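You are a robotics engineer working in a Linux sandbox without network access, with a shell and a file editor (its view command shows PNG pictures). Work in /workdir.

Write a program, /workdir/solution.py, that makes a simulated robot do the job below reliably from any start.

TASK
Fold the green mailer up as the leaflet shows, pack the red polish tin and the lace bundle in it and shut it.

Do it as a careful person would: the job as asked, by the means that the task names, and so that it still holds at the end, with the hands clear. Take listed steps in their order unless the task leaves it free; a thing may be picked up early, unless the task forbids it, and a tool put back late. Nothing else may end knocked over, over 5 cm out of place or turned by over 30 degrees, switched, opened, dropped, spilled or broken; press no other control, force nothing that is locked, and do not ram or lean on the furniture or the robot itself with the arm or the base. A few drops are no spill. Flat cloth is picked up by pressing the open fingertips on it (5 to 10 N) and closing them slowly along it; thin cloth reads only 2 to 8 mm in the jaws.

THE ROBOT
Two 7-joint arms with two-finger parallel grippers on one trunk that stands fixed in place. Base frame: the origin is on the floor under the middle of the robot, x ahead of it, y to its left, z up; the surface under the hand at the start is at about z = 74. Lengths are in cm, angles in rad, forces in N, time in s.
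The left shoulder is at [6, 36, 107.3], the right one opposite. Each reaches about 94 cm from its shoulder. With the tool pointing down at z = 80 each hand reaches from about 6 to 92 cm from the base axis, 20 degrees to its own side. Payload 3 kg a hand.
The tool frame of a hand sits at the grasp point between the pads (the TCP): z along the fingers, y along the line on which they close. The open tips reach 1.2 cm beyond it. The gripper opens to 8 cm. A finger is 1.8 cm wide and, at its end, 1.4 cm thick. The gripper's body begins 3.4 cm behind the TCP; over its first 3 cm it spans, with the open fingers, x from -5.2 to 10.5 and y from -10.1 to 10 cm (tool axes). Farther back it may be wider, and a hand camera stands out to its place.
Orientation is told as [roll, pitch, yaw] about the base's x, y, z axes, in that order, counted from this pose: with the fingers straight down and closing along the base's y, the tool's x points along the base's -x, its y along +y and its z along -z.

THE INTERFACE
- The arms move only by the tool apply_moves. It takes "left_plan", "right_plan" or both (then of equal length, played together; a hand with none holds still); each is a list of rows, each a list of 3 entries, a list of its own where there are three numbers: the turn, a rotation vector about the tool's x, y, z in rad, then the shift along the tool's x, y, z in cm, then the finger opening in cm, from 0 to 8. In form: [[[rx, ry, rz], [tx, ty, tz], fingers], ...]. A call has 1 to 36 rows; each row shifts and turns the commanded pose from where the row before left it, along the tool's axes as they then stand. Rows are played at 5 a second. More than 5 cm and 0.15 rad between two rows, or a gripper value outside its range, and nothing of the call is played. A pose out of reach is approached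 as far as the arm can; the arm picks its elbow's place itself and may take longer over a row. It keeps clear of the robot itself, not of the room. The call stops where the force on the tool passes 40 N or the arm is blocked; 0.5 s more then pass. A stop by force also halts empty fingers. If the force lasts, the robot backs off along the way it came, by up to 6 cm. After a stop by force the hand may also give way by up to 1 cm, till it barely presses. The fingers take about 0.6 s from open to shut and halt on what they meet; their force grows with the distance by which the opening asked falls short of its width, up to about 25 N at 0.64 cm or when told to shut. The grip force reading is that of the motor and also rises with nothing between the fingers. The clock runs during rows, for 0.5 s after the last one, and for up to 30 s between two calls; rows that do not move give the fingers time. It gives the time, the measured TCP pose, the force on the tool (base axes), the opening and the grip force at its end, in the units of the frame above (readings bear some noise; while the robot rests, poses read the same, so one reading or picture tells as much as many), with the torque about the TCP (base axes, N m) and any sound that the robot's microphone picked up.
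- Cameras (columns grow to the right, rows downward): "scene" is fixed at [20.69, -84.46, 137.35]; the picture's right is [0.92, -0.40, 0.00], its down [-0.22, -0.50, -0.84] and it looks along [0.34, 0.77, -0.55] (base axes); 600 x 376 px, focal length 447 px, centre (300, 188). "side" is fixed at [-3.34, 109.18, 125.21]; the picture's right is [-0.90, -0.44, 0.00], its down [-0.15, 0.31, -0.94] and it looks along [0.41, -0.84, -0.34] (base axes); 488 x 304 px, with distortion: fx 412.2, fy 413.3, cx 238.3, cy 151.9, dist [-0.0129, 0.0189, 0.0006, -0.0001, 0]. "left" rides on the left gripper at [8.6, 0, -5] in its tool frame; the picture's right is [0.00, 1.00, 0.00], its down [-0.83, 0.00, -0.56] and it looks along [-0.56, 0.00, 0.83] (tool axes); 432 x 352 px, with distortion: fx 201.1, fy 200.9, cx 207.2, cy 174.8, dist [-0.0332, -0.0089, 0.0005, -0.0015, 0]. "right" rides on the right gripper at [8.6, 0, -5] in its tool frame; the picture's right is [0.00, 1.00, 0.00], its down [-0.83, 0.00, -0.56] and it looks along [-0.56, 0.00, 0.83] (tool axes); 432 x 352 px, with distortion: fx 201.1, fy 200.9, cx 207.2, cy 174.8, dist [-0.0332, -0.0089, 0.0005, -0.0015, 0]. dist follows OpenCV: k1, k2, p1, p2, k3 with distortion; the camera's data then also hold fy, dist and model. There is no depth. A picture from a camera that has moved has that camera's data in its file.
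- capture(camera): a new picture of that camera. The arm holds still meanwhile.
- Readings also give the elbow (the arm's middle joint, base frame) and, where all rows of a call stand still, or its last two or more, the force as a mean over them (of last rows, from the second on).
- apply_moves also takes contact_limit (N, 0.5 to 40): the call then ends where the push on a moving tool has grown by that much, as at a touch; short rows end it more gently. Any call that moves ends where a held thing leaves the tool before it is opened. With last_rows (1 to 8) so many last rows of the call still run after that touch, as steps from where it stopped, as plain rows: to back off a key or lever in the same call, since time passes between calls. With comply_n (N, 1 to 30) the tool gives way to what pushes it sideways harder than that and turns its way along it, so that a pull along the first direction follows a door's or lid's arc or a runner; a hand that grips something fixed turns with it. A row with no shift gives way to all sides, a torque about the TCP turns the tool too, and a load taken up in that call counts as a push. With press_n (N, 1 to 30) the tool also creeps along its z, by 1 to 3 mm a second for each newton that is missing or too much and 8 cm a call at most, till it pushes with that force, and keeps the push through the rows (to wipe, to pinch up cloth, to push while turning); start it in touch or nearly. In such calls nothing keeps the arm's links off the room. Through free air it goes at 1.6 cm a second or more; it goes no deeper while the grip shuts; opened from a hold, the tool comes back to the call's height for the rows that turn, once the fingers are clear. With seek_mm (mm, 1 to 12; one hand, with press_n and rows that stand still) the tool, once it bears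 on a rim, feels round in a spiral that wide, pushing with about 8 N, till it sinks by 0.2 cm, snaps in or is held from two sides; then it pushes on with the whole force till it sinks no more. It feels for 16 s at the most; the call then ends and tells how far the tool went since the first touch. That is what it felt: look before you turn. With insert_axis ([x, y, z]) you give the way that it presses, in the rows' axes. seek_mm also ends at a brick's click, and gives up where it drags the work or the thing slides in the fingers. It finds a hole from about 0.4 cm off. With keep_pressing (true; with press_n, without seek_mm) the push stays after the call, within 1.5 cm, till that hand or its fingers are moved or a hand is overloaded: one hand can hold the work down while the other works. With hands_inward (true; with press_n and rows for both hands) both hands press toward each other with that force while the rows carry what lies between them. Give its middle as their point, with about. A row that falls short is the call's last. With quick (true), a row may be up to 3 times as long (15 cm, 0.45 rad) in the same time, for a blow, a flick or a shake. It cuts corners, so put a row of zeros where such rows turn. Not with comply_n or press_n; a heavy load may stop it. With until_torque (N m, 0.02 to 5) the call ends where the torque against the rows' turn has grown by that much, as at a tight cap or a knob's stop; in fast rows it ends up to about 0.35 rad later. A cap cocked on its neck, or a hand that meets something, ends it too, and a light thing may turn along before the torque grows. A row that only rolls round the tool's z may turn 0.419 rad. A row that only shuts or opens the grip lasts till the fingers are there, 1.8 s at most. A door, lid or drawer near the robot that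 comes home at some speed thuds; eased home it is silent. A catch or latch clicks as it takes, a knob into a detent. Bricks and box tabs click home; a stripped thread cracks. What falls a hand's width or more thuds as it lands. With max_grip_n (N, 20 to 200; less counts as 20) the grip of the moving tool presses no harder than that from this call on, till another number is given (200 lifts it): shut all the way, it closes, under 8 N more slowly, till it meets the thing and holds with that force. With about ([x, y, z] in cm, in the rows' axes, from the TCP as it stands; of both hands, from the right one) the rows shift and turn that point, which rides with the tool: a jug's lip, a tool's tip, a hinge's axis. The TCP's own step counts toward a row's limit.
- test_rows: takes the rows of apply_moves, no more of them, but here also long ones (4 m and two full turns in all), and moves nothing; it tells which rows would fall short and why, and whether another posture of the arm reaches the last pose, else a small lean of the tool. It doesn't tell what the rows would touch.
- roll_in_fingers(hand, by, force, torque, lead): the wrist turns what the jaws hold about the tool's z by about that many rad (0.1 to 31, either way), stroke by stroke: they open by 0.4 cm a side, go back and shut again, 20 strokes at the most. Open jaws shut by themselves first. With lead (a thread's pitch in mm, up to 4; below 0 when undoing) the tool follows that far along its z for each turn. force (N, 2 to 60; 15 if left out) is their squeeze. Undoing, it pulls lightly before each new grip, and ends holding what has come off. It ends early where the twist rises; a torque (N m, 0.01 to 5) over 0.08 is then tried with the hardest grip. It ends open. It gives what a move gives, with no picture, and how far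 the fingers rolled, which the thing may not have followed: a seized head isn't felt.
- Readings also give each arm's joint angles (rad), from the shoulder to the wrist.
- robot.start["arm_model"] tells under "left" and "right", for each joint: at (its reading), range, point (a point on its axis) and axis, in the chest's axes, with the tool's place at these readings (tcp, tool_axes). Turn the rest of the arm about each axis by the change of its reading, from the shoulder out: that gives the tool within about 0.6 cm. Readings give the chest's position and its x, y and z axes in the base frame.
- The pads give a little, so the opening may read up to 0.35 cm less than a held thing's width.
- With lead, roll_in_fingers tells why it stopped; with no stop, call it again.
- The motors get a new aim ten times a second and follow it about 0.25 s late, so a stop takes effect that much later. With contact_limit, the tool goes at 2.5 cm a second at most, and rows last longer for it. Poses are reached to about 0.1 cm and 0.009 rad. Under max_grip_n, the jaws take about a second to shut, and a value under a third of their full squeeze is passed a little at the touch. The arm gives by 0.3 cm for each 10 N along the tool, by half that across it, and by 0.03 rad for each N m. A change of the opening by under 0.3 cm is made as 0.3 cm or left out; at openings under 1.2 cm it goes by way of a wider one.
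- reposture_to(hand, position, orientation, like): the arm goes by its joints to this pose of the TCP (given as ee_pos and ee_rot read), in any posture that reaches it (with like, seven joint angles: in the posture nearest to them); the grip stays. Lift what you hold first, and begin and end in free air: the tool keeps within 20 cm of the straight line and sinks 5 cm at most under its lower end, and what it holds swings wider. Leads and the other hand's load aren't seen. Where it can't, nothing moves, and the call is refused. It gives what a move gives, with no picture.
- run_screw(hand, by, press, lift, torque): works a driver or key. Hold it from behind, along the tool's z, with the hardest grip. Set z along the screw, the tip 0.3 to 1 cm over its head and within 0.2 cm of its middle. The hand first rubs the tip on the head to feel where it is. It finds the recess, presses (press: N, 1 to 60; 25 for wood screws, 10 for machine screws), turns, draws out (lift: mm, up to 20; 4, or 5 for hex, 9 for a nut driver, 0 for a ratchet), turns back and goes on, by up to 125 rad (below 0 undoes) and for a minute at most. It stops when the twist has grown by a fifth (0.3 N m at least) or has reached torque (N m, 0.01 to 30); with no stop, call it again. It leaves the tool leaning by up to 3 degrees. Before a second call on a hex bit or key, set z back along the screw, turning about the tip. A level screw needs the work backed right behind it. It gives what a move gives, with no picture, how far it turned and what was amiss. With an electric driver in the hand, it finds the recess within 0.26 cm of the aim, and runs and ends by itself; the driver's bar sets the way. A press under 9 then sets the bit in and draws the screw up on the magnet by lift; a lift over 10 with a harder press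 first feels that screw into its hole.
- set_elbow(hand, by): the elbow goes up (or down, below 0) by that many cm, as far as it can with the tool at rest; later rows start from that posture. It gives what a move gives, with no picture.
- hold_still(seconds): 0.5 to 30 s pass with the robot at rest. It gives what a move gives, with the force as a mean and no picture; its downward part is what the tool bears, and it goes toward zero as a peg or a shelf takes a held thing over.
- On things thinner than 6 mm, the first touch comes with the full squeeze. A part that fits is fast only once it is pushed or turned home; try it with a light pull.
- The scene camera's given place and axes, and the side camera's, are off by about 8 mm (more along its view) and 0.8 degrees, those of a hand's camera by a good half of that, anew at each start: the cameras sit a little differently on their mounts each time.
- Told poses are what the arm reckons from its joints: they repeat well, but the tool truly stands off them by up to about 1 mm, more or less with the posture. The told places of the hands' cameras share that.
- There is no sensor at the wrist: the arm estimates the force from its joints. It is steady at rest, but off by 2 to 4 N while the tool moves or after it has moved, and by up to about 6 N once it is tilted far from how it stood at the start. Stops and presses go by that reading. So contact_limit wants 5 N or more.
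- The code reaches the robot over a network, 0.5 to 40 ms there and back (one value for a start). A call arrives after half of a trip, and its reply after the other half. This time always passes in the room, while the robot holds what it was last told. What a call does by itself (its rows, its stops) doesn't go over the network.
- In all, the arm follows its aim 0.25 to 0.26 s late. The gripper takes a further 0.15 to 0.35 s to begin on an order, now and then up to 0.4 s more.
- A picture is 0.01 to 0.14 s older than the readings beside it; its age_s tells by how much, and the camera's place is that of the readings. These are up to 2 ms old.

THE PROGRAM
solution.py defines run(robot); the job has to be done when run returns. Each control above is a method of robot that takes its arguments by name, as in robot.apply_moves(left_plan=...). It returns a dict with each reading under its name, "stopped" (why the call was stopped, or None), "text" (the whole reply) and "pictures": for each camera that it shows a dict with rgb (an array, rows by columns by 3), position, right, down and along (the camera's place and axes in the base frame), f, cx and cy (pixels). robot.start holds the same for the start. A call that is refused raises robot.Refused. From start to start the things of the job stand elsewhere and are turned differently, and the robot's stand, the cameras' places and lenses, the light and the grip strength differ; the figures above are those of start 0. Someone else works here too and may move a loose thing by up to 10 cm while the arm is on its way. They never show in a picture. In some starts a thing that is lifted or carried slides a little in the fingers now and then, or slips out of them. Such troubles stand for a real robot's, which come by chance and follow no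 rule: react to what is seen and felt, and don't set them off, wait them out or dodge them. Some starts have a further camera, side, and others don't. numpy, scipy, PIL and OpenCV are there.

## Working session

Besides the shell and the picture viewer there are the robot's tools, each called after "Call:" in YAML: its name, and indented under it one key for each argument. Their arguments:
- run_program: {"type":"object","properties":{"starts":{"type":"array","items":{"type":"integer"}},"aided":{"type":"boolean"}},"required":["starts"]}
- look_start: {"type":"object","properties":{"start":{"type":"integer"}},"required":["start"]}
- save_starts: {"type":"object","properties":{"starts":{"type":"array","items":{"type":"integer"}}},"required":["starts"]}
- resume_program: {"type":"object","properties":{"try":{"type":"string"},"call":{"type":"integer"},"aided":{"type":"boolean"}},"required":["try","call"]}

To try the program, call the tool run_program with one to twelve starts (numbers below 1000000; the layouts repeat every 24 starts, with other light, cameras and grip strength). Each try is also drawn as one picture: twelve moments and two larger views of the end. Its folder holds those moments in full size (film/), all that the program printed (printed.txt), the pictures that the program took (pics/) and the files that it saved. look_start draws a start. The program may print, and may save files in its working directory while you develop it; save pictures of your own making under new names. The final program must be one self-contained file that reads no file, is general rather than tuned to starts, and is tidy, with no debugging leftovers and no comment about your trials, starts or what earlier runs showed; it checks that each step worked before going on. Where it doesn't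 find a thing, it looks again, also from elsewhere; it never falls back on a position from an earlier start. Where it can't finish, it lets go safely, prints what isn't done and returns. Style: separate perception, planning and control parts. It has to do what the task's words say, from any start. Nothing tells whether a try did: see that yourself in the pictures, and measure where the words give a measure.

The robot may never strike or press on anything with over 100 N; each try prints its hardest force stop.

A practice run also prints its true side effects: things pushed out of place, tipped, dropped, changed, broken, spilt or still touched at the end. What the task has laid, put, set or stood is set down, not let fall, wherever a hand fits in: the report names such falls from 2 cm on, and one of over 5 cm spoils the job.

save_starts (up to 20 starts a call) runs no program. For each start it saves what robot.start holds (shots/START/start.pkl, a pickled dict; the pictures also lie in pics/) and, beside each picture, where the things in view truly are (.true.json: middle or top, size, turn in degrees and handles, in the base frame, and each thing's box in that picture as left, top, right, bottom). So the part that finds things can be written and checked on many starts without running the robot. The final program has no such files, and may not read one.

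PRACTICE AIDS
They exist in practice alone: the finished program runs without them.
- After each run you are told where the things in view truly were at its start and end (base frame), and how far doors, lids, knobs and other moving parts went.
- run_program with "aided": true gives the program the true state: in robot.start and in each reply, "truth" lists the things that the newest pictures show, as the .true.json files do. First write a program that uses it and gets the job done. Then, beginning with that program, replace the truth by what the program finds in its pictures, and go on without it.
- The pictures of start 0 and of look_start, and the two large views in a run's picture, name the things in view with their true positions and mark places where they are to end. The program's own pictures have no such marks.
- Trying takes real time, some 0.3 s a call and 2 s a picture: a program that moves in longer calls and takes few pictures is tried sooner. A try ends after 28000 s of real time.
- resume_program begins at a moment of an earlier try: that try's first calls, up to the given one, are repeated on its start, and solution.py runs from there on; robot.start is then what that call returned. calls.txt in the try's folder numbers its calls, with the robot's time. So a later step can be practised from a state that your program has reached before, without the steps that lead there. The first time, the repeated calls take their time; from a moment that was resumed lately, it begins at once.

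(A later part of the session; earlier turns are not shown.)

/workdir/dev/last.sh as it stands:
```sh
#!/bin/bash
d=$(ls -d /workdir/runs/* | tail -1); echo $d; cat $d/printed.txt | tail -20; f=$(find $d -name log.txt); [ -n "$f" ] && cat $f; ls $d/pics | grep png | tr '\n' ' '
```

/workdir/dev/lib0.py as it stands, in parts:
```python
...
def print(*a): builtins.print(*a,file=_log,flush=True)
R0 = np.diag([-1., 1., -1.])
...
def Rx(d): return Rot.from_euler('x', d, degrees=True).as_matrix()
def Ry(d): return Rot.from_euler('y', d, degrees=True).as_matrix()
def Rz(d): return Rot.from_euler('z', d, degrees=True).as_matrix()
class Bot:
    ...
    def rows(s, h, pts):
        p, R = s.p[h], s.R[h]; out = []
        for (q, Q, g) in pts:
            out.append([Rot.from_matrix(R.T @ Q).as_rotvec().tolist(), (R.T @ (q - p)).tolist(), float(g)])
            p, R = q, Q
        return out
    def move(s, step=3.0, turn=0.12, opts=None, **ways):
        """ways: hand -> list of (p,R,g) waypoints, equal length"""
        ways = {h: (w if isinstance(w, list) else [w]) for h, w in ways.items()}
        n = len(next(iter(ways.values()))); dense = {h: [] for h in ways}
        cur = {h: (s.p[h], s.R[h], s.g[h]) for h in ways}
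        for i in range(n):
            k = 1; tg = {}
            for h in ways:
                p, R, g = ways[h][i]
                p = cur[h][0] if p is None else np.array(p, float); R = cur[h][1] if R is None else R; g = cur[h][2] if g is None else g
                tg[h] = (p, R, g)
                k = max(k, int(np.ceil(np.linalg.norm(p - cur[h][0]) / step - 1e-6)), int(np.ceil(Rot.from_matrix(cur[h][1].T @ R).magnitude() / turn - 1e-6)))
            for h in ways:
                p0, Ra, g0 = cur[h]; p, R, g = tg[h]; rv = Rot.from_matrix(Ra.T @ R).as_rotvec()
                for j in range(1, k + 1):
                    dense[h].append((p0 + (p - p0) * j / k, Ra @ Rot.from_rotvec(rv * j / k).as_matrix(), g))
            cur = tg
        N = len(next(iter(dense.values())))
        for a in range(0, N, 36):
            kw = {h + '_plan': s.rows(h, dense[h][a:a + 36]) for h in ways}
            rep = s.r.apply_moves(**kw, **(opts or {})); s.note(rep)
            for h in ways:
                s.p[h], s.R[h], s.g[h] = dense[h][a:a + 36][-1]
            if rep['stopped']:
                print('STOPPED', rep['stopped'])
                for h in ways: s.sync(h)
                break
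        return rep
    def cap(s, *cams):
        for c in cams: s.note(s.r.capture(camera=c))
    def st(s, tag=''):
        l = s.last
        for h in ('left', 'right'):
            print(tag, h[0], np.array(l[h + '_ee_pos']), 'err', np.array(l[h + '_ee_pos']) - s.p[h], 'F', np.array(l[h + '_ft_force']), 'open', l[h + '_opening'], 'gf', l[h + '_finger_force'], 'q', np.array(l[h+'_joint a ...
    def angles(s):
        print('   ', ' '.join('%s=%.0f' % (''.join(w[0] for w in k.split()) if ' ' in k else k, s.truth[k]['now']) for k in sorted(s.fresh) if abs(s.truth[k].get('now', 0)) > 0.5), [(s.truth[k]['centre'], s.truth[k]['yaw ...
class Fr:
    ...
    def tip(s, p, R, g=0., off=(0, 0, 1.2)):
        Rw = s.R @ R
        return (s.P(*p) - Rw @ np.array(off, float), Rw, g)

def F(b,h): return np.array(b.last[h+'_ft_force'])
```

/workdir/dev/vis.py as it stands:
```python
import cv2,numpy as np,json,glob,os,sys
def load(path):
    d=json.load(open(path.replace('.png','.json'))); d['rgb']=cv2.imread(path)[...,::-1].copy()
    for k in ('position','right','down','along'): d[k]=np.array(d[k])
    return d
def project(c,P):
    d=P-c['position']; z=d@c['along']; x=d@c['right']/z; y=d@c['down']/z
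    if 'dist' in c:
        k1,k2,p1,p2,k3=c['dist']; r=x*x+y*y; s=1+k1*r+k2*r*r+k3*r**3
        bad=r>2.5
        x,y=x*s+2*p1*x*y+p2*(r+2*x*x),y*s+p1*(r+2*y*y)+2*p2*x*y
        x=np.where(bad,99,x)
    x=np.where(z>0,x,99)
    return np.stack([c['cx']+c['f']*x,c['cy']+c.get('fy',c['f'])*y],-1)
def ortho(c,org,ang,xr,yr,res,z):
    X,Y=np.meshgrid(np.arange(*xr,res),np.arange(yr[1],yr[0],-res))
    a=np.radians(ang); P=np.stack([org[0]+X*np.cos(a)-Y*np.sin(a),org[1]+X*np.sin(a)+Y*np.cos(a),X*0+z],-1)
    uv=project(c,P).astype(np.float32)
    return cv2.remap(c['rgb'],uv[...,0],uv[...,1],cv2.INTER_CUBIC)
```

```bash
cd /workdir; cat dev/lib0.py > solution.py; cat >> solution.py <<'E'
def run(robot):
    b = Bot(robot); M = Fr(b)
    # left camera looks horizontally along -y
    RL = Rz(-90) @ Ry(-(90-34.2)) @ R0
    off = RL @ np.array([8.6,0,-5])
    b.move(right=([48,-14,100],Rz(90)@R0,4), left=(np.array([48,14,107])-off, RL, 8)); b.st(); b.cap('left')
    b.move(right=([48,-14,100],R0,4)); b.st(); b.cap('left')
    b.move(right=([48,-8,104],R0,4), left=(np.array([48,12,106])-off, RL, 8)); b.st(); b.cap('left')
    b.move(left=([50,35,105],R0,8))
    # probe the table with tilts
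    def probe(R,g,name):
        p=np.array([42,-33.,0])
        b.move(right=(p+[0,0,88],R,g))
        b.move(right=(p+[0,0,70],R,g),step=0.5,opts=dict(contact_limit=6))
        z=b.last['right_ee_pos'][2]-74
        b.move(right=(b.p['right']+[0,0,0.4],None,None))
        b.move(right=(b.p['right']+[0,0,-1.2],None,None),step=0.05,opts=dict(contact_limit=6))
        print(name,'h',round(z,2),round(b.last['right_ee_pos'][2]-74,2),F(b,'right'),b.last['right_ee_rot'])
        b.move(right=(p+[0,0,88],R,g))
    for a in (0,-20,-40,-55,-65,-75,15,30,40): probe(Ry(a)@R0,0,'pitch %d'%a)
    for a in (-5,-10,-20,-30,-40): probe(Rx(a)@R0,0,'roll %d'%a)
    for a in (-10,-20,-30,-40): probe(Rx(a)@R0,8,'open roll %d'%a)
E
sed -i "s/print('STOPPED', rep\['stopped'\])/print('STOPPED', rep['stopped'][:90]) if 'as much as' not in rep['stopped'] else 0/" solution.py dev/lib0.py; python3 - <<'E'
import json
for i in (6,):
    print([ (t['name'],t['centre']) for t in json.load(open(f'/workdir/shots/{i}/pics/000_scene.true.json'))['things'] if 'mailer ' not in t['name']])
E
```

```text
[('green mailer', [60.2, 6.4, 74.1]), ('red polish tin', [39.2, 31.8, 75.0]), ('lace bundle', [63.4, -25.1, 74.8])]
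```

Call:
run_program:
  starts: [6]
  aided: true

```text
start 6: the program ran to its end; ended at 275 s after 97 calls; force stops 4, the hardest at 77 N; side effects: none; picture: runs/009_start6/film.png
truly, at the start (base frame, cm): green mailer middle [60.2, 6.4, 74.1], turned -107.0 degrees; red polish tin middle [39.2, 31.8, 75.0], turned 134.0 degrees; green mailer inside top [60.6, 6.3, 74.3], turned -107.0 degrees; lace bundle middle [63.4, -25.1, 74.8], turned -164.0 degrees; green mailer right inner wall middle [54.5, -12.6, 74.1], turned to 0.0 degrees (shut 90.0, open 0.0); green mailer right wall top middle [55.5, -9.4, 74.1], turned to 0.0 degrees (shut 90.0, open 0.0); green mailer right outer wall middle [56.5, -6.0, 74.1], turned to -0.0 degrees (shut 90.0, open 0.0); green mailer right back ear middle [65.1, -7.5, 74.1], turned to 0.0 degrees (shut 90.0, open 0.0); green mailer right front ear middle [48.5, -2.6, 74.1], turned to -0.0 degrees (shut 90.0, open 0.0); green mailer right lid wing middle [73.8, -9.2, 74.1], turned to 0.0 degrees (shut 90.0, open 0.0); green mailer left front ear middle [55.4, 20.4, 74.1], turned to -0.0 degrees (shut 90.0, open 0.0); green mailer back wall middle [68.7, 3.9, 74.1], turned to -0.0 degrees (shut 90.0, open 0.0); green mailer front wall middle [51.8, 9.0, 74.1], turned to 0.0 degrees (shut 90.0, open 0.0); green mailer left wall top middle [65.0, 22.2, 74.1], turned to 0.0 degrees (shut 90.0, open 0.0); green mailer left outer wall middle [64.0, 18.9, 74.1], turned to -0.0 degrees (shut 90.0, open 0.0); green mailer left inner wall middle [65.9, 25.5, 74.1], turned to 0.0 degrees (shut 90.0, open 0.0)
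truly, at the end (base frame, cm): green mailer middle [60.2, 6.4, 74.1], turned -107.0 degrees; red polish tin middle [39.2, 31.8, 75.0], turned 134.0 degrees; green mailer inside top [60.6, 6.3, 74.3], turned -107.0 degrees; lace bundle middle [63.4, -25.1, 74.8], turned -164.0 degrees; green mailer right inner wall middle [54.5, -12.6, 74.1], turned to 0.0 degrees (shut 90.0, open 0.0); green mailer right wall top middle [55.5, -9.4, 74.1], turned to 0.0 degrees (shut 90.0, open 0.0); green mailer left front ear middle [55.4, 20.4, 74.1], turned to -0.0 degrees (shut 90.0, open 0.0); green mailer right outer wall middle [56.5, -6.0, 74.1], turned to -0.0 degrees (shut 90.0, open 0.0); green mailer left inner wall middle [65.9, 25.5, 74.1], turned to 0.0 degrees (shut 90.0, open 0.0); green mailer right front ear middle [48.5, -2.6, 74.1], turned to -0.0 degrees (shut 90.0, open 0.0); green mailer left wall top middle [65.0, 22.2, 74.1], turned to 0.0 degrees (shut 90.0, open 0.0); green mailer left outer wall middle [64.0, 18.9, 74.1], turned to -0.0 degrees (shut 90.0, open 0.0); green mailer right back ear middle [65.1, -7.5, 74.1], turned to 0.0 degrees (shut 90.0, open 0.0); green mailer front wall middle [51.8, 9.0, 74.1], turned to 0.0 degrees (shut 90.0, open 0.0); leaflet middle [84.1, -40.2, 87.3], turned -96.0 degrees; green mailer left back ear middle [72.0, 15.4, 74.1], turned to 0.0 degrees (shut 90.0, open 0.0)
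truly, parts that move: green mailer right inner wall turns from 90 (shut) to 0 (open) degrees: 0 at the start, 0 to 0 on the way, 0 at the end; green mailer right wall top turns from 90 (shut) to 0 (open) degrees: 0 at the start, 0 to 0 on the way, 0 at the end; green mailer right outer wall turns from 90 (shut) to 0 (open) degrees: -0 at the start, -0 to -0 on the way, -0 at the end; green mailer right back ear turns from 90 (shut) to 0 (open) degrees: 0 at the start, 0 to 0 on the way, 0 at the end; green mailer right front ear turns from 90 (shut) to 0 (open) degrees: -0 at the start, -0 to -0 on the way, -0 at the end; green mailer right lid wing turns from 90 (shut) to 0 (open) degrees: 0 at the start, 0 to 0 on the way, 0 at the end; green mailer left front ear turns from 90 (shut) to 0 (open) degrees: -0 at the start, -0 to -0 on the way, -0 at the end; green mailer back wall turns from 90 (shut) to 0 (open) degrees: -0 at the start, -0 to -0 on the way, -0 at the end
```

```bash
/workdir/dev/last.sh | cut -c1-160
```

```text
/workdir/runs/009_start6
 l [ 48.01   5.04 111.33] err [0.01 0.01 0.03] F [ 0.3 -0.6  0.1] open 7.99 gf 0.0 q [ 1.04 -0.29 -0.56  2.41  1.1   0.79 -1.86]
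 r [ 48.02 -13.98 100.  ] err [0.02 0.02 0.  ] F [ 1.3 -0.5  0.7] open 4.01 gf 0.0 q [ 0.33 -0.13  0.16  2.41  0.02  0.85 -1.1 ]
 l [ 48.03   5.02 111.3 ] err [ 0.03 -0.01 -0.  ] F [-0.9  0.5  1. ] open 7.99 gf 0.1 q [ 1.04 -0.29 -0.56  2.42  1.1   0.79 -1.85]
 r [ 47.99 -14.02 100.  ] err [-0.01 -0.02  0.  ] F [ 0.5 -0.6  1.2] open 4.01 gf 0.1 q [ 0.23 -0.13  0.26  2.41  0.04  0.86  0.46]
 l [ 48.03   3.01 110.35] err [ 0.03 -0.02  0.05] F [0.  2.2 0.7] open 7.99 gf 0.1 q [ 1.06 -0.24 -0.55  2.4   1.16  0.77 -1.89]
 r [ 47.95  -7.99 103.99] err [-0.05  0.01 -0.01] F [-1.  -1.9 -0.1] open 4.01 gf 0.1 q [ 0.27 -0.1   0.32  2.26  0.03  0.98  0.57]
STOPPED stopped in row 28 (right hand): the force on the tool passed its limit at 53 N (the readin
pitch 0 h 1.23 1.23 [ 0.9 -0.3  0.6] [-0.002, 0.0, -0.002]
STOPPED stopped in row 27 (right hand): the force on the tool passed its limit at 77 N (the readin
pitch -20 h 1.44 1.44 [0.6 1.3 0.1] [0.002, -0.345, -0.004]
STOPPED stopped in row 29 (right hand): the force on the tool passed its limit at 43 N (the readin
STOPPED stopped in row 9 (right hand): the force on the tool passed its limit at 40 N (the reading
pitch -40 h 1.46 1.5 [0.  0.1 1.2] [0.003, -0.375, 0.002]
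pitch -55 h 13.62 12.97 [-1.5 -0.8  1.9] [-0.01, -0.949, 0.002]
pitch -65 h 16.1 15.46 [0.2 0.3 2. ] [-0.016, -1.004, 0.002]
pitch -75 h 16.73 16.08 [ 1.1 -0.5  1.1] [-0.012, -1.016, 0.005]
pitch 15 h 14.43 14.09 [-0.8  0.9  1. ] [-0.012, -1.023, 0.005]
pitch 30 h 19.02 19.0 [-0.6 -0.4  0.3] [-0.012, -1.023, 0.005]
pitch 40 h 22.09 22.08 [ 0.  -0.3  0.8] [-0.012, -1.023, 0.005]
roll -5 h 14.6 14.23 [-0.4 -0.6  1.5] [-0.021, -1.061, 0.005]
roll -10 h 11.17 10.8 [-1.6  0.6  0.8] [-0.023, -1.059, 0.005]
roll -20 h 11.38 10.98 [0.5 0.2 1.6] [-0.025, -1.063, 0.004]
roll -30 h 12.03 11.78 [0.2 0.3 0.7] [-0.025, -1.063, 0.004]
roll -40 h 12.81 12.57 [-0.9 -0.2  1.5] [-0.025, -1.063, 0.004]
open roll -10 h 17.64 17.28 [-0.9 -0.5  2.7] [0.086, -1.058, 0.004]
open roll -20 h 11.36 11.02 [-0.2 -0.2  0.2] [-0.016, -1.059, 0.006]
open roll -30 h 11.97 11.7 [0.8 1.3 0.9] [-0.027, -1.054, 0.017]
open roll -40 h 12.88 12.6 [-0.5  1.3  1.5] [-0.028, -1.054, 0.014]
000_left.png 000_right.png 000_scene.png 000_side.png 002_left.png 005_left.png 007_left.png 
```

```bash
cd /workdir; sed -n 18,42p runs/009_start6/calls.txt | tr '\n' ';'; python3 - <<'E'
import cv2,numpy as np
ims=[cv2.resize(cv2.imread(f'/workdir/runs/009_start6/pics/{n}_left.png')[0:300,60:360],None,fx=2,fy=2,interpolation=cv2.INTER_CUBIC) for n in ('002','005','007')]
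cv2.imwrite('/workdir/tmp/a.png',np.hstack(ims))
E
cat dev/lib0.py > solution.py; cat >> solution.py <<'E'
def run(robot):
    b = Bot(robot); print(robot.start['text'])
    r=b.move(right=([42,-33,90],R0,0)); print(r['text'])
    r=robot.test_rows(right_plan=b.rows('right',[(np.array([42,-33,95.]),Ry(30)@R0,0)])); print(r)
E
```

```text
18 40.7 s apply_moves;19 47.1 s apply_moves;20 47.9 s apply_moves;21 50.1 s apply_moves;22 51.6 s apply_moves;23 52.8 s apply_moves;24 53.7 s apply_moves;25 54.4 s apply_moves;26 59.9 s apply_moves;27 60.8 s apply_moves;28 61.7 s apply_moves;29 63.0 s apply_moves;30 63.7 s apply_moves;31 69.0 s apply_moves;32 70.0 s apply_moves;33 70.7 s apply_moves;34 72.0 s apply_moves;35 72.7 s apply_moves;36 78.2 s apply_moves;37 79.1 s apply_moves;38 79.8 s apply_moves;39 87.5 s apply_moves;40 88.3 s apply_moves;41 93.6 s apply_moves;42 96.1 s apply_moves;
```

Call:
resume_program:
  try: "009_start6"
  call: 38

```text
start 6: the program ran to its end; ended at 81 s after 2 calls; force stops 4, the hardest at 77 N; side effects: none; picture: runs/010_start6/film.png
truly, at the start (base frame, cm): green mailer middle [60.2, 6.4, 74.1], turned -107.0 degrees; red polish tin middle [39.2, 31.8, 75.0], turned 134.0 degrees; green mailer inside top [60.6, 6.3, 74.3], turned -107.0 degrees; lace bundle middle [63.4, -25.1, 74.8], turned -164.0 degrees; green mailer right inner wall middle [54.5, -12.6, 74.1], turned to 0.0 degrees (shut 90.0, open 0.0); green mailer right wall top middle [55.5, -9.4, 74.1], turned to 0.0 degrees (shut 90.0, open 0.0); green mailer right outer wall middle [56.5, -6.0, 74.1], turned to -0.0 degrees (shut 90.0, open 0.0); green mailer right back ear middle [65.1, -7.5, 74.1], turned to 0.0 degrees (shut 90.0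, open 0.0); green mailer right front ear middle [48.5, -2.6, 74.1], turned to -0.0 degrees (shut 90.0, open 0.0); green mailer right lid wing middle [73.8, -9.2, 74.1], turned to 0.0 degrees (shut 90.0, open 0.0); green mailer left front ear middle [55.4, 20.4, 74.1], turned to -0.0 degrees (shut 90.0, open 0.0); green mailer back wall middle [68.7, 3.9, 74.1], turned to -0.0 degrees (shut 90.0, open 0.0); green mailer front wall middle [51.8, 9.0, 74.1], turned to 0.0 degrees (shut 90.0, open 0.0); green mailer left wall top middle [65.0, 22.2, 74.1], turned to 0.0 degrees (shut 90.0, open 0.0); green mailer left outer wall middle [64.0, 18.9, 74.1], turned to -0.0 degrees (shut 90.0, open 0.0); green mailer left inner wall middle [65.9, 25.5, 74.1], turned to 0.0 degrees (shut 90.0, open 0.0)
truly, at the end (base frame, cm): green mailer middle [60.2, 6.4, 74.1], turned -107.0 degrees; red polish tin middle [39.2, 31.8, 75.0], turned 134.0 degrees; green mailer inside top [60.6, 6.3, 74.3], turned -107.0 degrees; lace bundle middle [63.4, -25.1, 74.8], turned -164.0 degrees; green mailer right inner wall middle [54.5, -12.6, 74.1], turned to 0.0 degrees (shut 90.0, open 0.0); green mailer right wall top middle [55.5, -9.4, 74.1], turned to 0.0 degrees (shut 90.0, open 0.0); green mailer left front ear middle [55.4, 20.4, 74.1], turned to -0.0 degrees (shut 90.0, open 0.0); green mailer right outer wall middle [56.5, -6.0, 74.1], turned to -0.0 degrees (shut 90.0, open 0.0); green mailer left inner wall middle [65.9, 25.5, 74.1], turned to 0.0 degrees (shut 90.0, open 0.0); green mailer right front ear middle [48.5, -2.6, 74.1], turned to -0.0 degrees (shut 90.0, open 0.0); green mailer left wall top middle [65.0, 22.2, 74.1], turned to 0.0 degrees (shut 90.0, open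 0.0); green mailer left outer wall middle [64.0, 18.9, 74.1], turned to -0.0 degrees (shut 90.0, open 0.0); green mailer right back ear middle [65.1, -7.5, 74.1], turned to 0.0 degrees (shut 90.0, open 0.0); green mailer front wall middle [51.8, 9.0, 74.1], turned to 0.0 degrees (shut 90.0, open 0.0); leaflet middle [84.1, -40.2, 87.3], turned -96.0 degrees; green mailer left back ear middle [72.0, 15.4, 74.1], turned to 0.0 degrees (shut 90.0, open 0.0)
truly, parts that move: green mailer right inner wall turns from 90 (shut) to 0 (open) degrees: 0 at the start, 0 to 0 on the way, 0 at the end; green mailer right wall top turns from 90 (shut) to 0 (open) degrees: 0 at the start, 0 to 0 on the way, 0 at the end; green mailer right outer wall turns from 90 (shut) to 0 (open) degrees: -0 at the start, -0 to -0 on the way, -0 at the end; green mailer right back ear turns from 90 (shut) to 0 (open) degrees: 0 at the start, 0 to 0 on the way, 0 at the end; green mailer right front ear turns from 90 (shut) to 0 (open) degrees: -0 at the start, -0 to -0 on the way, -0 at the end; green mailer right lid wing turns from 90 (shut) to 0 (open) degrees: 0 at the start, 0 to 0 on the way, 0 at the end; green mailer left front ear turns from 90 (shut) to 0 (open) degrees: -0 at the start, -0 to -0 on the way, -0 at the end; green mailer back wall turns from 90 (shut) to 0 (open) degrees: -0 at the start, -0 to -0 on the way, -0 at the end
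```

```bash
/workdir/dev/last.sh | grep -v ^left | cut -c1-600
```

```text
/workdir/runs/010_start6
time_s: 79.8
right_ee_pos: [43.08, -32.73, 93.48]
right_ee_rot: [-0.012, -1.023, 0.005]
right_ft_force: [0.1, 0.8, 0.3]
right_wrist_torque: [-0.42, -0.15, -0.31]
right_opening: 0.0
right_finger_force: 0.0
right_joint angles: [-2.124, 0.88, 1.787, 3.025, -2.717, 0.726, 1.97]
right_elbow: [0.6, -60.0, 128.8]
right hand out of reach, approached as far as the arm can: row 1 (row 1: the arm would meet the robot's body; short by 0.0 cm and 0.105 rad)
right joints allow a turn about the tool's z of: [0.0, -6.283]
chest position: [0.01, -0.0, 107.31]
chest axes: [[1.0, 0.0, 0.0], [0.0, 1.0, 0.0], [0.0, 0.0, 1.0]]
stops so far: 4, the hardest at 77 N
time_s: 80.5
right_ee_pos: [43.08, -32.73, 93.48]
right_ee_rot: [-0.012, -1.023, 0.005]
right_ft_force: [0.0, 0.6, 0.1]
right_wrist_torque: [-0.41, -0.18, -0.29]
right_opening: 0.0
right_finger_force: 0.0
right_joint angles: [-2.124, 0.88, 1.787, 3.025, -2.717, 0.726, 1.97]
right_elbow: [0.6, -60.0, 128.8]
right hand out of reach, approached as far as the arm can: row 1 (row 1: the arm would meet the robot's body; short by 0.4 cm and 0.122 rad)
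right joints allow a turn about the tool's z of: [0.0, -6.283]
chest position: [0.01, -0.0, 107.31]
chest axes: [[1.0, 0.0, 0.0], [0.0, 1.0, 0.0], [0.0, 0.0, 1.0]]
stops so far: 4, the hardest at 77 N
{'stopped': None, 'text': "right hand would fall short: row 1 (row 1: the arm would meet the robot's body; short by 5.0 cm and 0.524 rad; another posture of the arm reaches the last pose)", 'right hand would fall short': "row 1 (row 1: the arm would meet the robot's body; short by 5.0 cm and 0.524 rad; another posture of the arm reaches the last pose)", 'pictures': {}}ls: cannot access '/workdir/runs/010_start6/pics': No such file or directory
```

View /workdir/tmp/a.png

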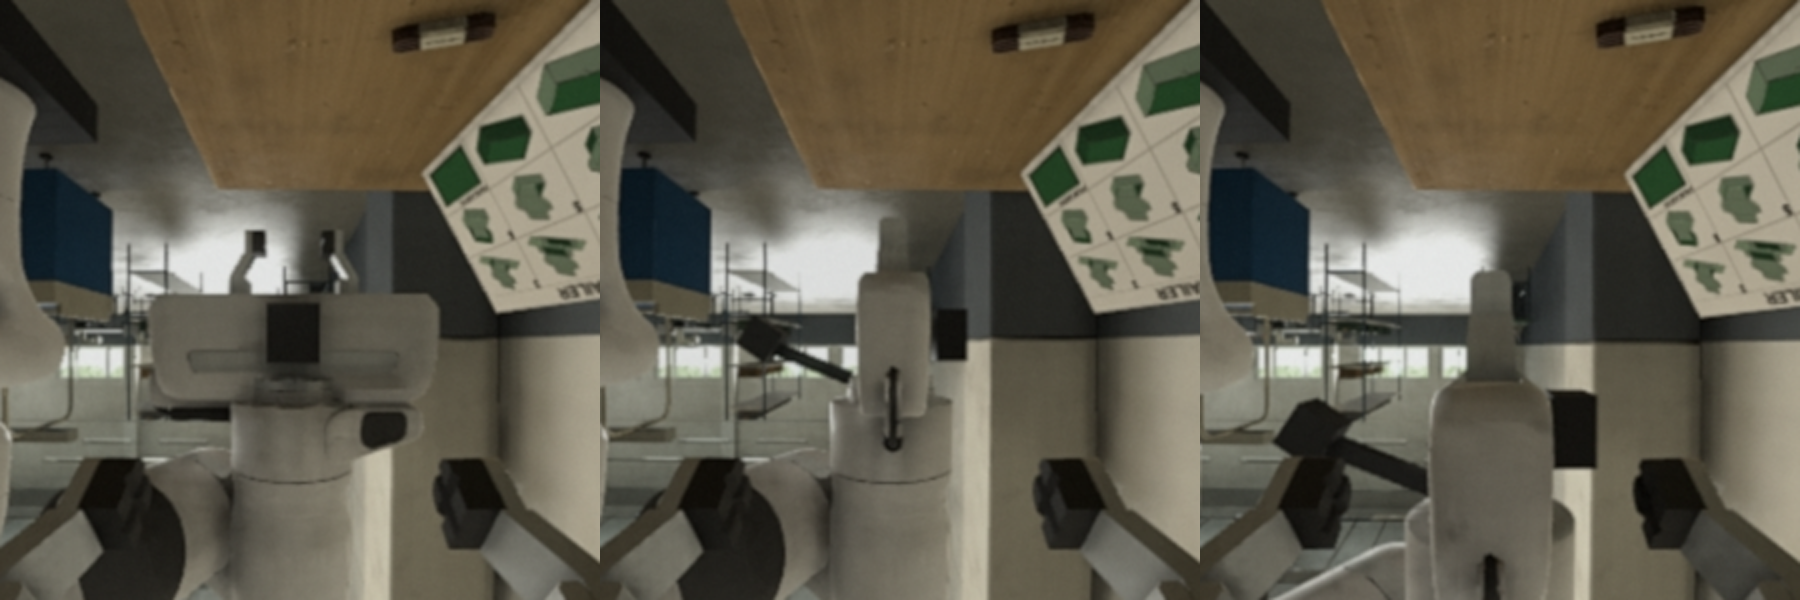

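```bash
cd /workdir; python3 - <<'E'
import sys; sys.path.insert(0,'dev')
from vis import *
out=[]
for n,p in (('002',(48,-14,100)),('005',(48,-14,100)),('007',(48,-6,104))):
    c=load(f'runs/009_start6/pics/{n}_left.png'); res=0.04
    xr=(-12,12); zr=(-3,24)
    X,Z=np.meshgrid(np.arange(*xr,res),np.arange(zr[1],zr[0],-res))
    P=np.stack([p[0]+X,p[1]+0*X,p[2]+Z],-1); uv=project(c,P).astype(np.float32)
    o=cv2.remap(c['rgb'],uv[...,0],uv[...,1],cv2.INTER_CUBIC); o=np.clip(o*1.6,0,255).astype(np.uint8)
    for x in range(-12,12,2):
        for z in range(-2,24,2): cv2.circle(o,(int((x-xr[0])/res),int((zr[1]-z)/res)),1 if x and z else 2,(255,0,0) if x and z else (255,255,0),-1)
    out.append(o)
cv2.imwrite('tmp/a.png',np.hstack(out)[...,::-1])
E
python3 - <<'E'
import os
for gl in ('egl','osmesa'):
    r=os.system(f'MUJOCO_GL={gl} python3 -c "import mujoco;m=mujoco.MjModel.from_xml_string(\'<mujoco><worldbody><geom size=\\"1\\"/></worldbody></mujoco>\');r=mujoco.Renderer(m);r.update_scene(mujoco.MjData(m));print(r.render().shape)" 2>&1 | tail -1')
E
```

```text
AttributeError: 'NoneType' object has no attribute 'eglQueryString'
AttributeError: 'NoneType' object has no attribute 'glGetError'
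```

View /workdir/tmp/a.png

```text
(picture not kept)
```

```bash
cd /workdir
python3 - <<'E'
s=open('/workdir/dev/lib0.py').read()
s=s.replace("            if rep['stopped']:\n","            short=[k+': '+str(rep[k]) for k in rep if 'out of reach' in k]\n            if short: print('SHORT',short); rep['stopped']=rep['stopped'] or 'short as much as'\n            if rep['stopped']:\n")
s+='''
def low(R,g,fingers=(1,-1)):
    return min((R@np.array([x,f*(g/2+y),1.2]))[2] for x in (-.88,.88) for y in (0,1.4) for f in fingers)
'''
open('/workdir/dev/lib0.py','w').write(s)
E
cat dev/lib0.py > solution.py; cat >> solution.py <<'E'
def run(robot):
    b = Bot(robot); M = Fr(b)
    RL = Ry(20) @ Rx(-10) @ Rz(-90) @ R0
    RR = Ry(-3) @ Rx(10) @ Rz(90) @ R0
    c=(0.88,4,1.2)
    print(RR@np.array(c), low(RR,8,(1,)), low(RR,8,(-1,)))
    dz=(RR@np.array(c))[2]-low(RR,8,(1,))
    hz=(RL@np.array([0,0,1.2]))[2]-low(RL,0)+0.3
    b.move(left=M.tip((0,5,12),RL), right=M.tip((-13,-5.5,12),RR,8,off=c))
    b.move(left=M.tip((0,5,hz+0.8),RL), right=M.tip((-13,-5.5,1.0),RR,8,off=c))
    b.move(left=M.tip((0,5,hz-0.75),RL), right=M.tip((-12.6,-5.5,dz+0.05),RR,8,off=c),step=0.15); b.st('hold')
    def arc(a,r): return M.tip((-5.65-r*np.cos(np.radians(a)),-5.5,dz+0.05+r*np.sin(np.radians(a))-min(a,60)/60*0.7),RR,8,off=c)
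    b.move(right=arc(0,6.0),step=0.15); print(F(b,'right'),F(b,'left'))
    prev=0
    for top in (10,20,30,45,70,90,105,120):
        b.move(right=[arc(a,6.0-min(a,30)*0.005) for a in np.arange(prev+5,top+1,5)]); print(top,F(b,'right'),F(b,'left'),b.last['right_wrist_torque']); b.cap('right'); b.angles()
        prev=top
        if top>=45:
            b.move(right=M.tip((-5.65-6.6*np.cos(np.radians(top-40)),-5.5,max(1.5,6.25*np.sin(np.radians(top-40))-1)),RR,8,off=c),step=1); b.cap('right'); print('  released',F(b,'right')); b.angles()
            prev=top-10
    robot.hold_still(seconds=20); b.cap('right','scene','side','left'); b.cap('right'); b.angles()
E
```

```text
(no output)
```

Call:
run_program:
  starts: [22]
  aided: true

```text
start 22: the program ran to its end; ended at 50 s after 36 calls; force stops 0; side effects: wm box is still touched; picture: runs/011_start22/film.png
truly, at the start (base frame, cm): green mailer middle [54.4, 1.3, 74.1], turned -83.0 degrees; red polish tin middle [65.2, 25.1, 75.0], turned 38.0 degrees; green mailer inside top [54.8, 1.3, 74.3], turned -83.0 degrees; lace bundle middle [53.3, -37.0, 74.8], turned -75.0 degrees; green mailer left inner wall middle [51.9, 21.1, 74.1], turned to 0.0 degrees (shut 90.0, open 0.0); green mailer left wall top middle [52.3, 17.7, 74.1], turned to 0.0 degrees (shut 90.0, open 0.0); green mailer left outer wall middle [52.8, 14.2, 74.1], turned to -0.0 degrees (shut 90.0, open 0.0); green mailer left front ear middle [44.3, 12.1, 74.1], turned to -0.0 degrees (shut 90.0, open 0.0); green mailer left back ear middle [61.5, 14.3, 74.1], turned to 0.0 degrees (shut 90.0, open 0.0); green mailer right inner wall middle [56.8, -18.5, 74.1], turned to 0.0 degrees (shut 90.0, open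 0.0); green mailer right wall top middle [56.4, -15.1, 74.1], turned to 0.0 degrees (shut 90.0, open 0.0); green mailer right front ear middle [47.2, -11.7, 74.1], turned to -0.0 degrees (shut 90.0, open 0.0); green mailer right outer wall middle [56.0, -11.6, 74.1], turned to -0.0 degrees (shut 90.0, open 0.0); green mailer front wall middle [45.7, 0.2, 74.1], turned to 0.0 degrees (shut 90.0, open 0.0); green mailer left lid wing middle [70.4, 14.4, 74.1], turned to 0.0 degrees (shut 90.0, open 0.0); green mailer back wall middle [63.1, 2.4, 74.1], turned to -0.0 degrees (shut 90.0, open 0.0)
truly, at the end (base frame, cm): green mailer middle [54.6, 1.3, 74.1], turned -82.0 degrees; green mailer inside top [55.0, 1.3, 74.3], turned -82.0 degrees; lace bundle middle [53.3, -37.0, 74.8], turned -75.0 degrees; green mailer left outer wall middle [52.8, 14.2, 74.2], turned to 0.0 degrees (shut 90.0, open 0.0); green mailer front wall middle [45.9, 0.1, 74.2], turned to 0.6 degrees (shut 90.0, open 0.0); green mailer back wall middle [63.3, 2.5, 74.1], turned to 0.0 degrees (shut 90.0, open 0.0); green mailer left back ear middle [61.6, 14.3, 74.2], turned to 0.0 degrees (shut 90.0, open 0.0); green mailer right outer wall middle [56.3, -11.6, 74.1], turned to -0.0 degrees (shut 90.0, open 0.0); green mailer right front ear middle [47.6, -11.8, 74.2], turned to 0.0 degrees (shut 90.0, open 0.0); green mailer left wall top middle [52.4, 17.6, 74.2], turned to -0.0 degrees (shut 90.0, open 0.0); green mailer left front ear middle [44.4, 12.0, 74.2], turned to 0.0 degrees (shut 90.0, open 0.0); green mailer right wall top middle [56.8, -15.1, 74.1], turned to 0.0 degrees (shut 90.0, open 0.0); green mailer left inner wall middle [51.9, 21.0, 74.2], turned to -0.0 degrees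 (shut 90.0, open 0.0); green mailer right back ear middle [64.8, -9.4, 74.2], turned to 0.0 degrees (shut 90.0, open 0.0); green mailer right inner wall middle [57.3, -18.5, 74.1], turned to -0.0 degrees (shut 90.0, open 0.0); green mailer lid middle [71.9, 3.6, 74.1], turned to -0.0 degrees (shut 90.0, open 0.0)
truly, parts that move: green mailer left inner wall turns from 90 (shut) to 0 (open) degrees: 0 at the start, 0 to 0 on the way, -0 at the end; green mailer left wall top turns from 90 (shut) to 0 (open) degrees: 0 at the start, 0 to 0 on the way, -0 at the end; green mailer left outer wall turns from 90 (shut) to 0 (open) degrees: -0 at the start, -0 to -0 on the way, 0 at the end; green mailer left front ear turns from 90 (shut) to 0 (open) degrees: -0 at the start, -0 to -0 on the way, 0 at the end; green mailer left back ear turns from 90 (shut) to 0 (open) degrees: 0 at the start, 0 to 0 on the way, 0 at the end; green mailer right inner wall turns from 90 (shut) to 0 (open) degrees: 0 at the start, 0 to 0 on the way, -0 at the end; green mailer right wall top turns from 90 (shut) to 0 (open) degrees: 0 at the start, 0 to 0 on the way, 0 at the end; green mailer right front ear turns from 90 (shut) to 0 (open) degrees: -0 at the start, -0 to -0 on the way, 0 at the end
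```

```bash
/workdir/dev/last.sh | cut -c1-200
```

```text
/workdir/runs/011_start22
[-3.92 -0.66 -1.54] -1.6153648685773963 -1.1234068798937247
hold l [54.23  6.52 75.76] err [0.06 0.   0.48] F [-4.3  1.7 13.7] open 0.0 gf 20.2 q [ 0.25  0.69  0.23  1.97  0.28  0.72 -1.2 ]
hold r [46.32 -4.47 75.73] err [-0.06  0.09  0.06] F [-1.  -1.3  0. ] open 7.99 gf 0.1 q [ 0.4   0.54  0.23  2.38  0.11  0.11 -1.2 ]
[-3.2 -1.4  0.6] [ 0.3  0.2 11.9]
10 [-0.6 -0.4  1.3] [ 0.6 -0.1 11.9] [0.13, -0.19, -0.04]
    fw=1 [([54.6, 1.3, 74.1], -82.0, 0)]
20 [ 0.4 -0.2  1.6] [ 0.3 -0.1 12. ] [0.08, -0.09, -0.11]
    fw=1 [([54.6, 1.3, 74.1], -82.0, 0)]
30 [ 0.4 -0.5  1.7] [ 0.4  0.1 11.8] [0.09, 0.03, 0.03]
    fw=1 [([54.6, 1.3, 74.1], -82.0, 0)]
45 [-0.4  0.   0.8] [ 0.2  0.1 12. ] [0.14, -0.07, -0.14]
    fw=1 [([54.6, 1.3, 74.1], -82.0, 0)]
  released [-0.6  0.7  0. ]
    fw=1 [([54.6, 1.3, 74.1], -82.0, 0)]
70 [-1.3  0.4  0.8] [ 0.5  0.  11.9] [-0.02, -0.2, -0.21]
    fw=1 [([54.6, 1.3, 74.1], -82.0, 0)]
  released [-0.3  0.5  1. ]
    fw=1 [([54.6, 1.3, 74.1], -82.0, 0)]
90 [-1.9  0.8  0. ] [ 0.3  0.  11.9] [0.04, -0.23, -0.03]
    fw=1 [([54.6, 1.3, 74.1], -82.0, 0)]
  released [-0.7  0.4  1.2]
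    fw=1 [([54.6, 1.3, 74.1], -82.0, 0)]
105 [-0.9  1.4  1. ] [ 0.4 -0.2 11.9] [-0.12, -0.18, -0.05]
    fw=1 [([54.6, 1.3, 74.1], -82.0, 0)]
  released [-1.3 -0.2  0.8]
    fw=1 [([54.6, 1.3, 74.1], -82.0, 0)]
120 [-1.2  0.1  0.3] [ 0.3  0.1 12. ] [0.04, -0.26, 0.15]
    fw=1 [([54.6, 1.3, 74.1], -82.0, 0)]
  released [-0.4 -1.4  0. ]
    fw=1 [([54.6, 1.3, 74.1], -82.0, 0)]
    fw=1 [([54.6, 1.3, 74.1], -82.0, 0)]
000_left.png 000_right.png 000_scene.png 000_side.png 008_right.png 010_right.png 012_right.png 014_right.png 016_right.png 019_right.png 021_right.png 023_right.png 026_right.png 028_right.png 030_ri
```

```bash
cd /workdir; cat >> dev/lib0.py <<'E'
# name: parent, pivot, axis, centre
PARTS={'front wall':(None,(-5.65,0),(0,1),(-8.77,0)),'back wall':(None,(5.65,0),(0,-1),(8.8,0)),
 'lid':('back wall',(11.95,0),(0,-1),(17.45,0)),'tuck flap':('lid',(22.92,0),(0,-1),(25.72,0))}
for _n,_s in (('left',1),('right',-1)):
    PARTS.update({_n+' front ear':('front wall',(-8.87,9.49*_s),(_s,0),(-8.66,12*_s)),_n+' back ear':('back wall',(8.87,9.49*_s),(_s,0),(8.66,12*_s)),
      _n+' outer wall':(None,(0,9.83*_s),(_s,0),(0,12.98*_s)),_n+' wall top':(_n+' outer wall',(0,16.12*_s),(_s,0),(0,16.48*_s)),
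      _n+' inner wall':(_n+' wall top',(0,16.8*_s),(_s,0),(0,19.915*_s)),_n+' lid wing':('lid',(17.26,8.72*_s),(_s,0),(17.48,11.03*_s))})
def place(name,p,ang):
    p=np.array([p[0],p[1],0.])
    while name:
        par,pv,ax,_=PARTS[name]; pv=np.array([*pv,0.])
        p=pv+Rot.from_rotvec(np.radians(ang.get(name,0))*np.array([*ax,0.])).apply(p-pv); name=par
    return p
def true_pose(b):
    ang={k:t['now'] for k,t in b.truth.items() if 'now' in t}; A=[];B=[]
    for k in b.fresh:
        if k in PARTS:
            n=k; ok=True
            while n: ok&=(n in b.fresh) or abs(ang.get(n,0))<0.5; n=PARTS[n][0]
            if ok:
                A+=[place(k,PARTS[k][1],ang)[:2],place(k,PARTS[k][3],ang)[:2]]; B+=[b.truth[k]['pivot'][:2],b.truth[k]['centre'][:2]]
        elif k=='green mailer': A.append([0,0]); B.append(b.truth[k]['centre'][:2])
    A=np.array(A);B=np.array(B); a=A-A.mean(0); c=B-B.mean(0)
    th=np.arctan2((a[:,0]*c[:,1]-a[:,1]*c[:,0]).sum(),(a*c).sum()); R=Rz(np.degrees(th))
    return np.r_[B.mean(0)-R[:2,:2]@A.mean(0),74.0],np.degrees(th)
def _init(s,b):
    s.o,s.yaw=true_pose(b); s.R=Rz(s.yaw)
Fr.__init__=_init
E
cat dev/lib0.py > solution.py; cat >> solution.py <<'E'
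def run(robot):
    b = Bot(robot); b.cap('scene'); M = Fr(b)
    RL = Ry(20) @ Rx(-20) @ Rz(-90) @ R0
    hz=(RL@np.array([0,0,1.2]))[2]-low(RL,0)+0.3
    b.move(left=M.tip((0,5,12),RL), right=M.tip((-13,-5.5,12),Rz(90)@R0,8,off=(0,4,1.2)))
    for roll,lean,comp,gap,stp in [(3,0,.4,.05,1),(3,0,.7,.05,1),(3,10,.7,.05,1),(8,0,.7,.05,1),(1.5,0,.7,-.05,1),(3,0,.7,.05,.2),(3,0,.7,.15,1)]:
        RR = Ry(roll) @ Rx(lean) @ Rz(90) @ R0 ; c=(0.88,4,1.2)
        if low(RR,8,(1,))>low(RR,8,(-1,)): RR = Ry(-roll) @ Rx(lean) @ Rz(90) @ R0
        dz=(RR@np.array(c))[2]-low(RR,8,(1,))
        b.move(left=M.tip((0,5,hz+0.5),RL), right=M.tip((-13,-6,1.0),RR,8,off=c))
        b.move(left=M.tip((0,5,hz-1.15),RL), right=M.tip((-12.6,-6,dz+gap),RR,8,off=c),step=0.2)
        b.cap('right'); M=Fr(b); o=M.o.copy(); y=M.yaw
        def arc(a,r): return M.tip((-5.65-r*np.cos(np.radians(a)),-6,dz+gap+r*np.sin(np.radians(a))),RR,8,off=c)
        b.move(right=arc(0,6.25-comp),step=0.2); print((roll,lean,comp,gap,stp),'R',F(b,'right'),'L',F(b,'left'),b.last['left_opening'],b.last['right_ee_pos'][2]-b.p['right'][2])
        b.move(right=[arc(a,6.25-comp-a*0.01) for a in (7,14)],step=stp); b.cap('right'); N=Fr(b)
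        print('   R',F(b,'right'),'L',F(b,'left'),'fw',b.truth['front wall']['now'],'moved',N.o-o,round(N.yaw-y,2))
        b.move(right=M.tip((-13,-6,2.0),RR,8,off=c)); b.cap('right'); print('   rest',b.truth['front wall']['now']); M=Fr(b)
E
```

```text
(no output)
```

Call:
run_program:
  starts: [22]
  aided: true

```text
start 22: the program ran to its end; ended at 54 s after 58 calls; force stops 0; side effects: wm box is still touched; picture: runs/012_start22/film.png
truly, at the start (base frame, cm): green mailer middle [54.4, 1.3, 74.1], turned -83.0 degrees; red polish tin middle [65.2, 25.1, 75.0], turned 38.0 degrees; green mailer inside top [54.8, 1.3, 74.3], turned -83.0 degrees; lace bundle middle [53.3, -37.0, 74.8], turned -75.0 degrees; green mailer left inner wall middle [51.9, 21.1, 74.1], turned to 0.0 degrees (shut 90.0, open 0.0); green mailer left wall top middle [52.3, 17.7, 74.1], turned to 0.0 degrees (shut 90.0, open 0.0); green mailer left outer wall middle [52.8, 14.2, 74.1], turned to -0.0 degrees (shut 90.0, open 0.0); green mailer left front ear middle [44.3, 12.1, 74.1], turned to -0.0 degrees (shut 90.0, open 0.0); green mailer left back ear middle [61.5, 14.3, 74.1], turned to 0.0 degrees (shut 90.0, open 0.0); green mailer right inner wall middle [56.8, -18.5, 74.1], turned to 0.0 degrees (shut 90.0, open 0.0); green mailer right wall top middle [56.4, -15.1, 74.1], turned to 0.0 degrees (shut 90.0, open 0.0); green mailer right front ear middle [47.2, -11.7, 74.1], turned to -0.0 degrees (shut 90.0, open 0.0); green mailer right outer wall middle [56.0, -11.6, 74.1], turned to -0.0 degrees (shut 90.0, open 0.0); green mailer front wall middle [45.7, 0.2, 74.1], turned to 0.0 degrees (shut 90.0, open 0.0); green mailer left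 lid wing middle [70.4, 14.4, 74.1], turned to 0.0 degrees (shut 90.0, open 0.0); green mailer back wall middle [63.1, 2.4, 74.1], turned to -0.0 degrees (shut 90.0, open 0.0)
truly, at the end (base frame, cm): green mailer middle [57.6, 1.9, 74.1], turned -69.0 degrees; red polish tin middle [65.2, 25.1, 75.0], turned 38.0 degrees; green mailer inside top [57.9, 2.0, 74.3], turned -69.0 degrees; lace bundle middle [53.3, -37.0, 74.8], turned -75.0 degrees; green mailer front wall middle [49.4, -1.3, 74.2], turned to 1.2 degrees (shut 90.0, open 0.0); green mailer left outer wall middle [52.8, 14.0, 74.2], turned to 0.0 degrees (shut 90.0, open 0.0); green mailer right front ear middle [53.9, -12.5, 74.2], turned to 0.0 degrees (shut 90.0, open 0.0); green mailer back wall middle [65.8, 5.1, 74.1], turned to 0.0 degrees (shut 90.0, open 0.0); green mailer left back ear middle [61.2, 16.2, 74.2], turned to 0.0 degrees (shut 90.0, open 0.0); green mailer left front ear middle [45.1, 9.9, 74.2], turned to 0.0 degrees (shut 90.0, open 0.0); green mailer left wall top middle [51.5, 17.2, 74.2], turned to -0.0 degrees (shut 90.0, open 0.0); green mailer right outer wall middle [62.3, -10.2, 74.2], turned to 0.0 degrees (shut 90.0, open 0.0); green mailer left inner wall middle [50.3, 20.4, 74.2], turned to -0.0 degrees (shut 90.0, open 0.0); green mailer right wall top middle [63.6, -13.5, 74.2], turned to 0.0 degrees (shut 90.0, open 0.0); green mailer lid middle [73.8, 8.3, 74.1], turned to -0.0 degrees (shut 90.0, open 0.0); green mailer left lid wing middle [69.8, 18.5, 74.2], turned to 0.0 degrees (shut 90.0, open 0.0)
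truly, parts that move: green mailer left inner wall turns from 90 (shut) to 0 (open) degrees: 0 at the start, 0 to 0 on the way, -0 at the end; green mailer left wall top turns from 90 (shut) to 0 (open) degrees: 0 at the start, 0 to 0 on the way, -0 at the end; green mailer left outer wall turns from 90 (shut) to 0 (open) degrees: -0 at the start, -0 to -0 on the way, 0 at the end; green mailer left front ear turns from 90 (shut) to 0 (open) degrees: -0 at the start, -0 to -0 on the way, 0 at the end; green mailer left back ear turns from 90 (shut) to 0 (open) degrees: 0 at the start, 0 to 0 on the way, 0 at the end; green mailer right inner wall turns from 90 (shut) to 0 (open) degrees: 0 at the start, 0 to 0 on the way, 0 at the end; green mailer right wall top turns from 90 (shut) to 0 (open) degrees: 0 at the start, 0 to 0 on the way, 0 at the end; green mailer right front ear turns from 90 (shut) to 0 (open) degrees: -0 at the start, -0 to -0 on the way, 0 at the end
```

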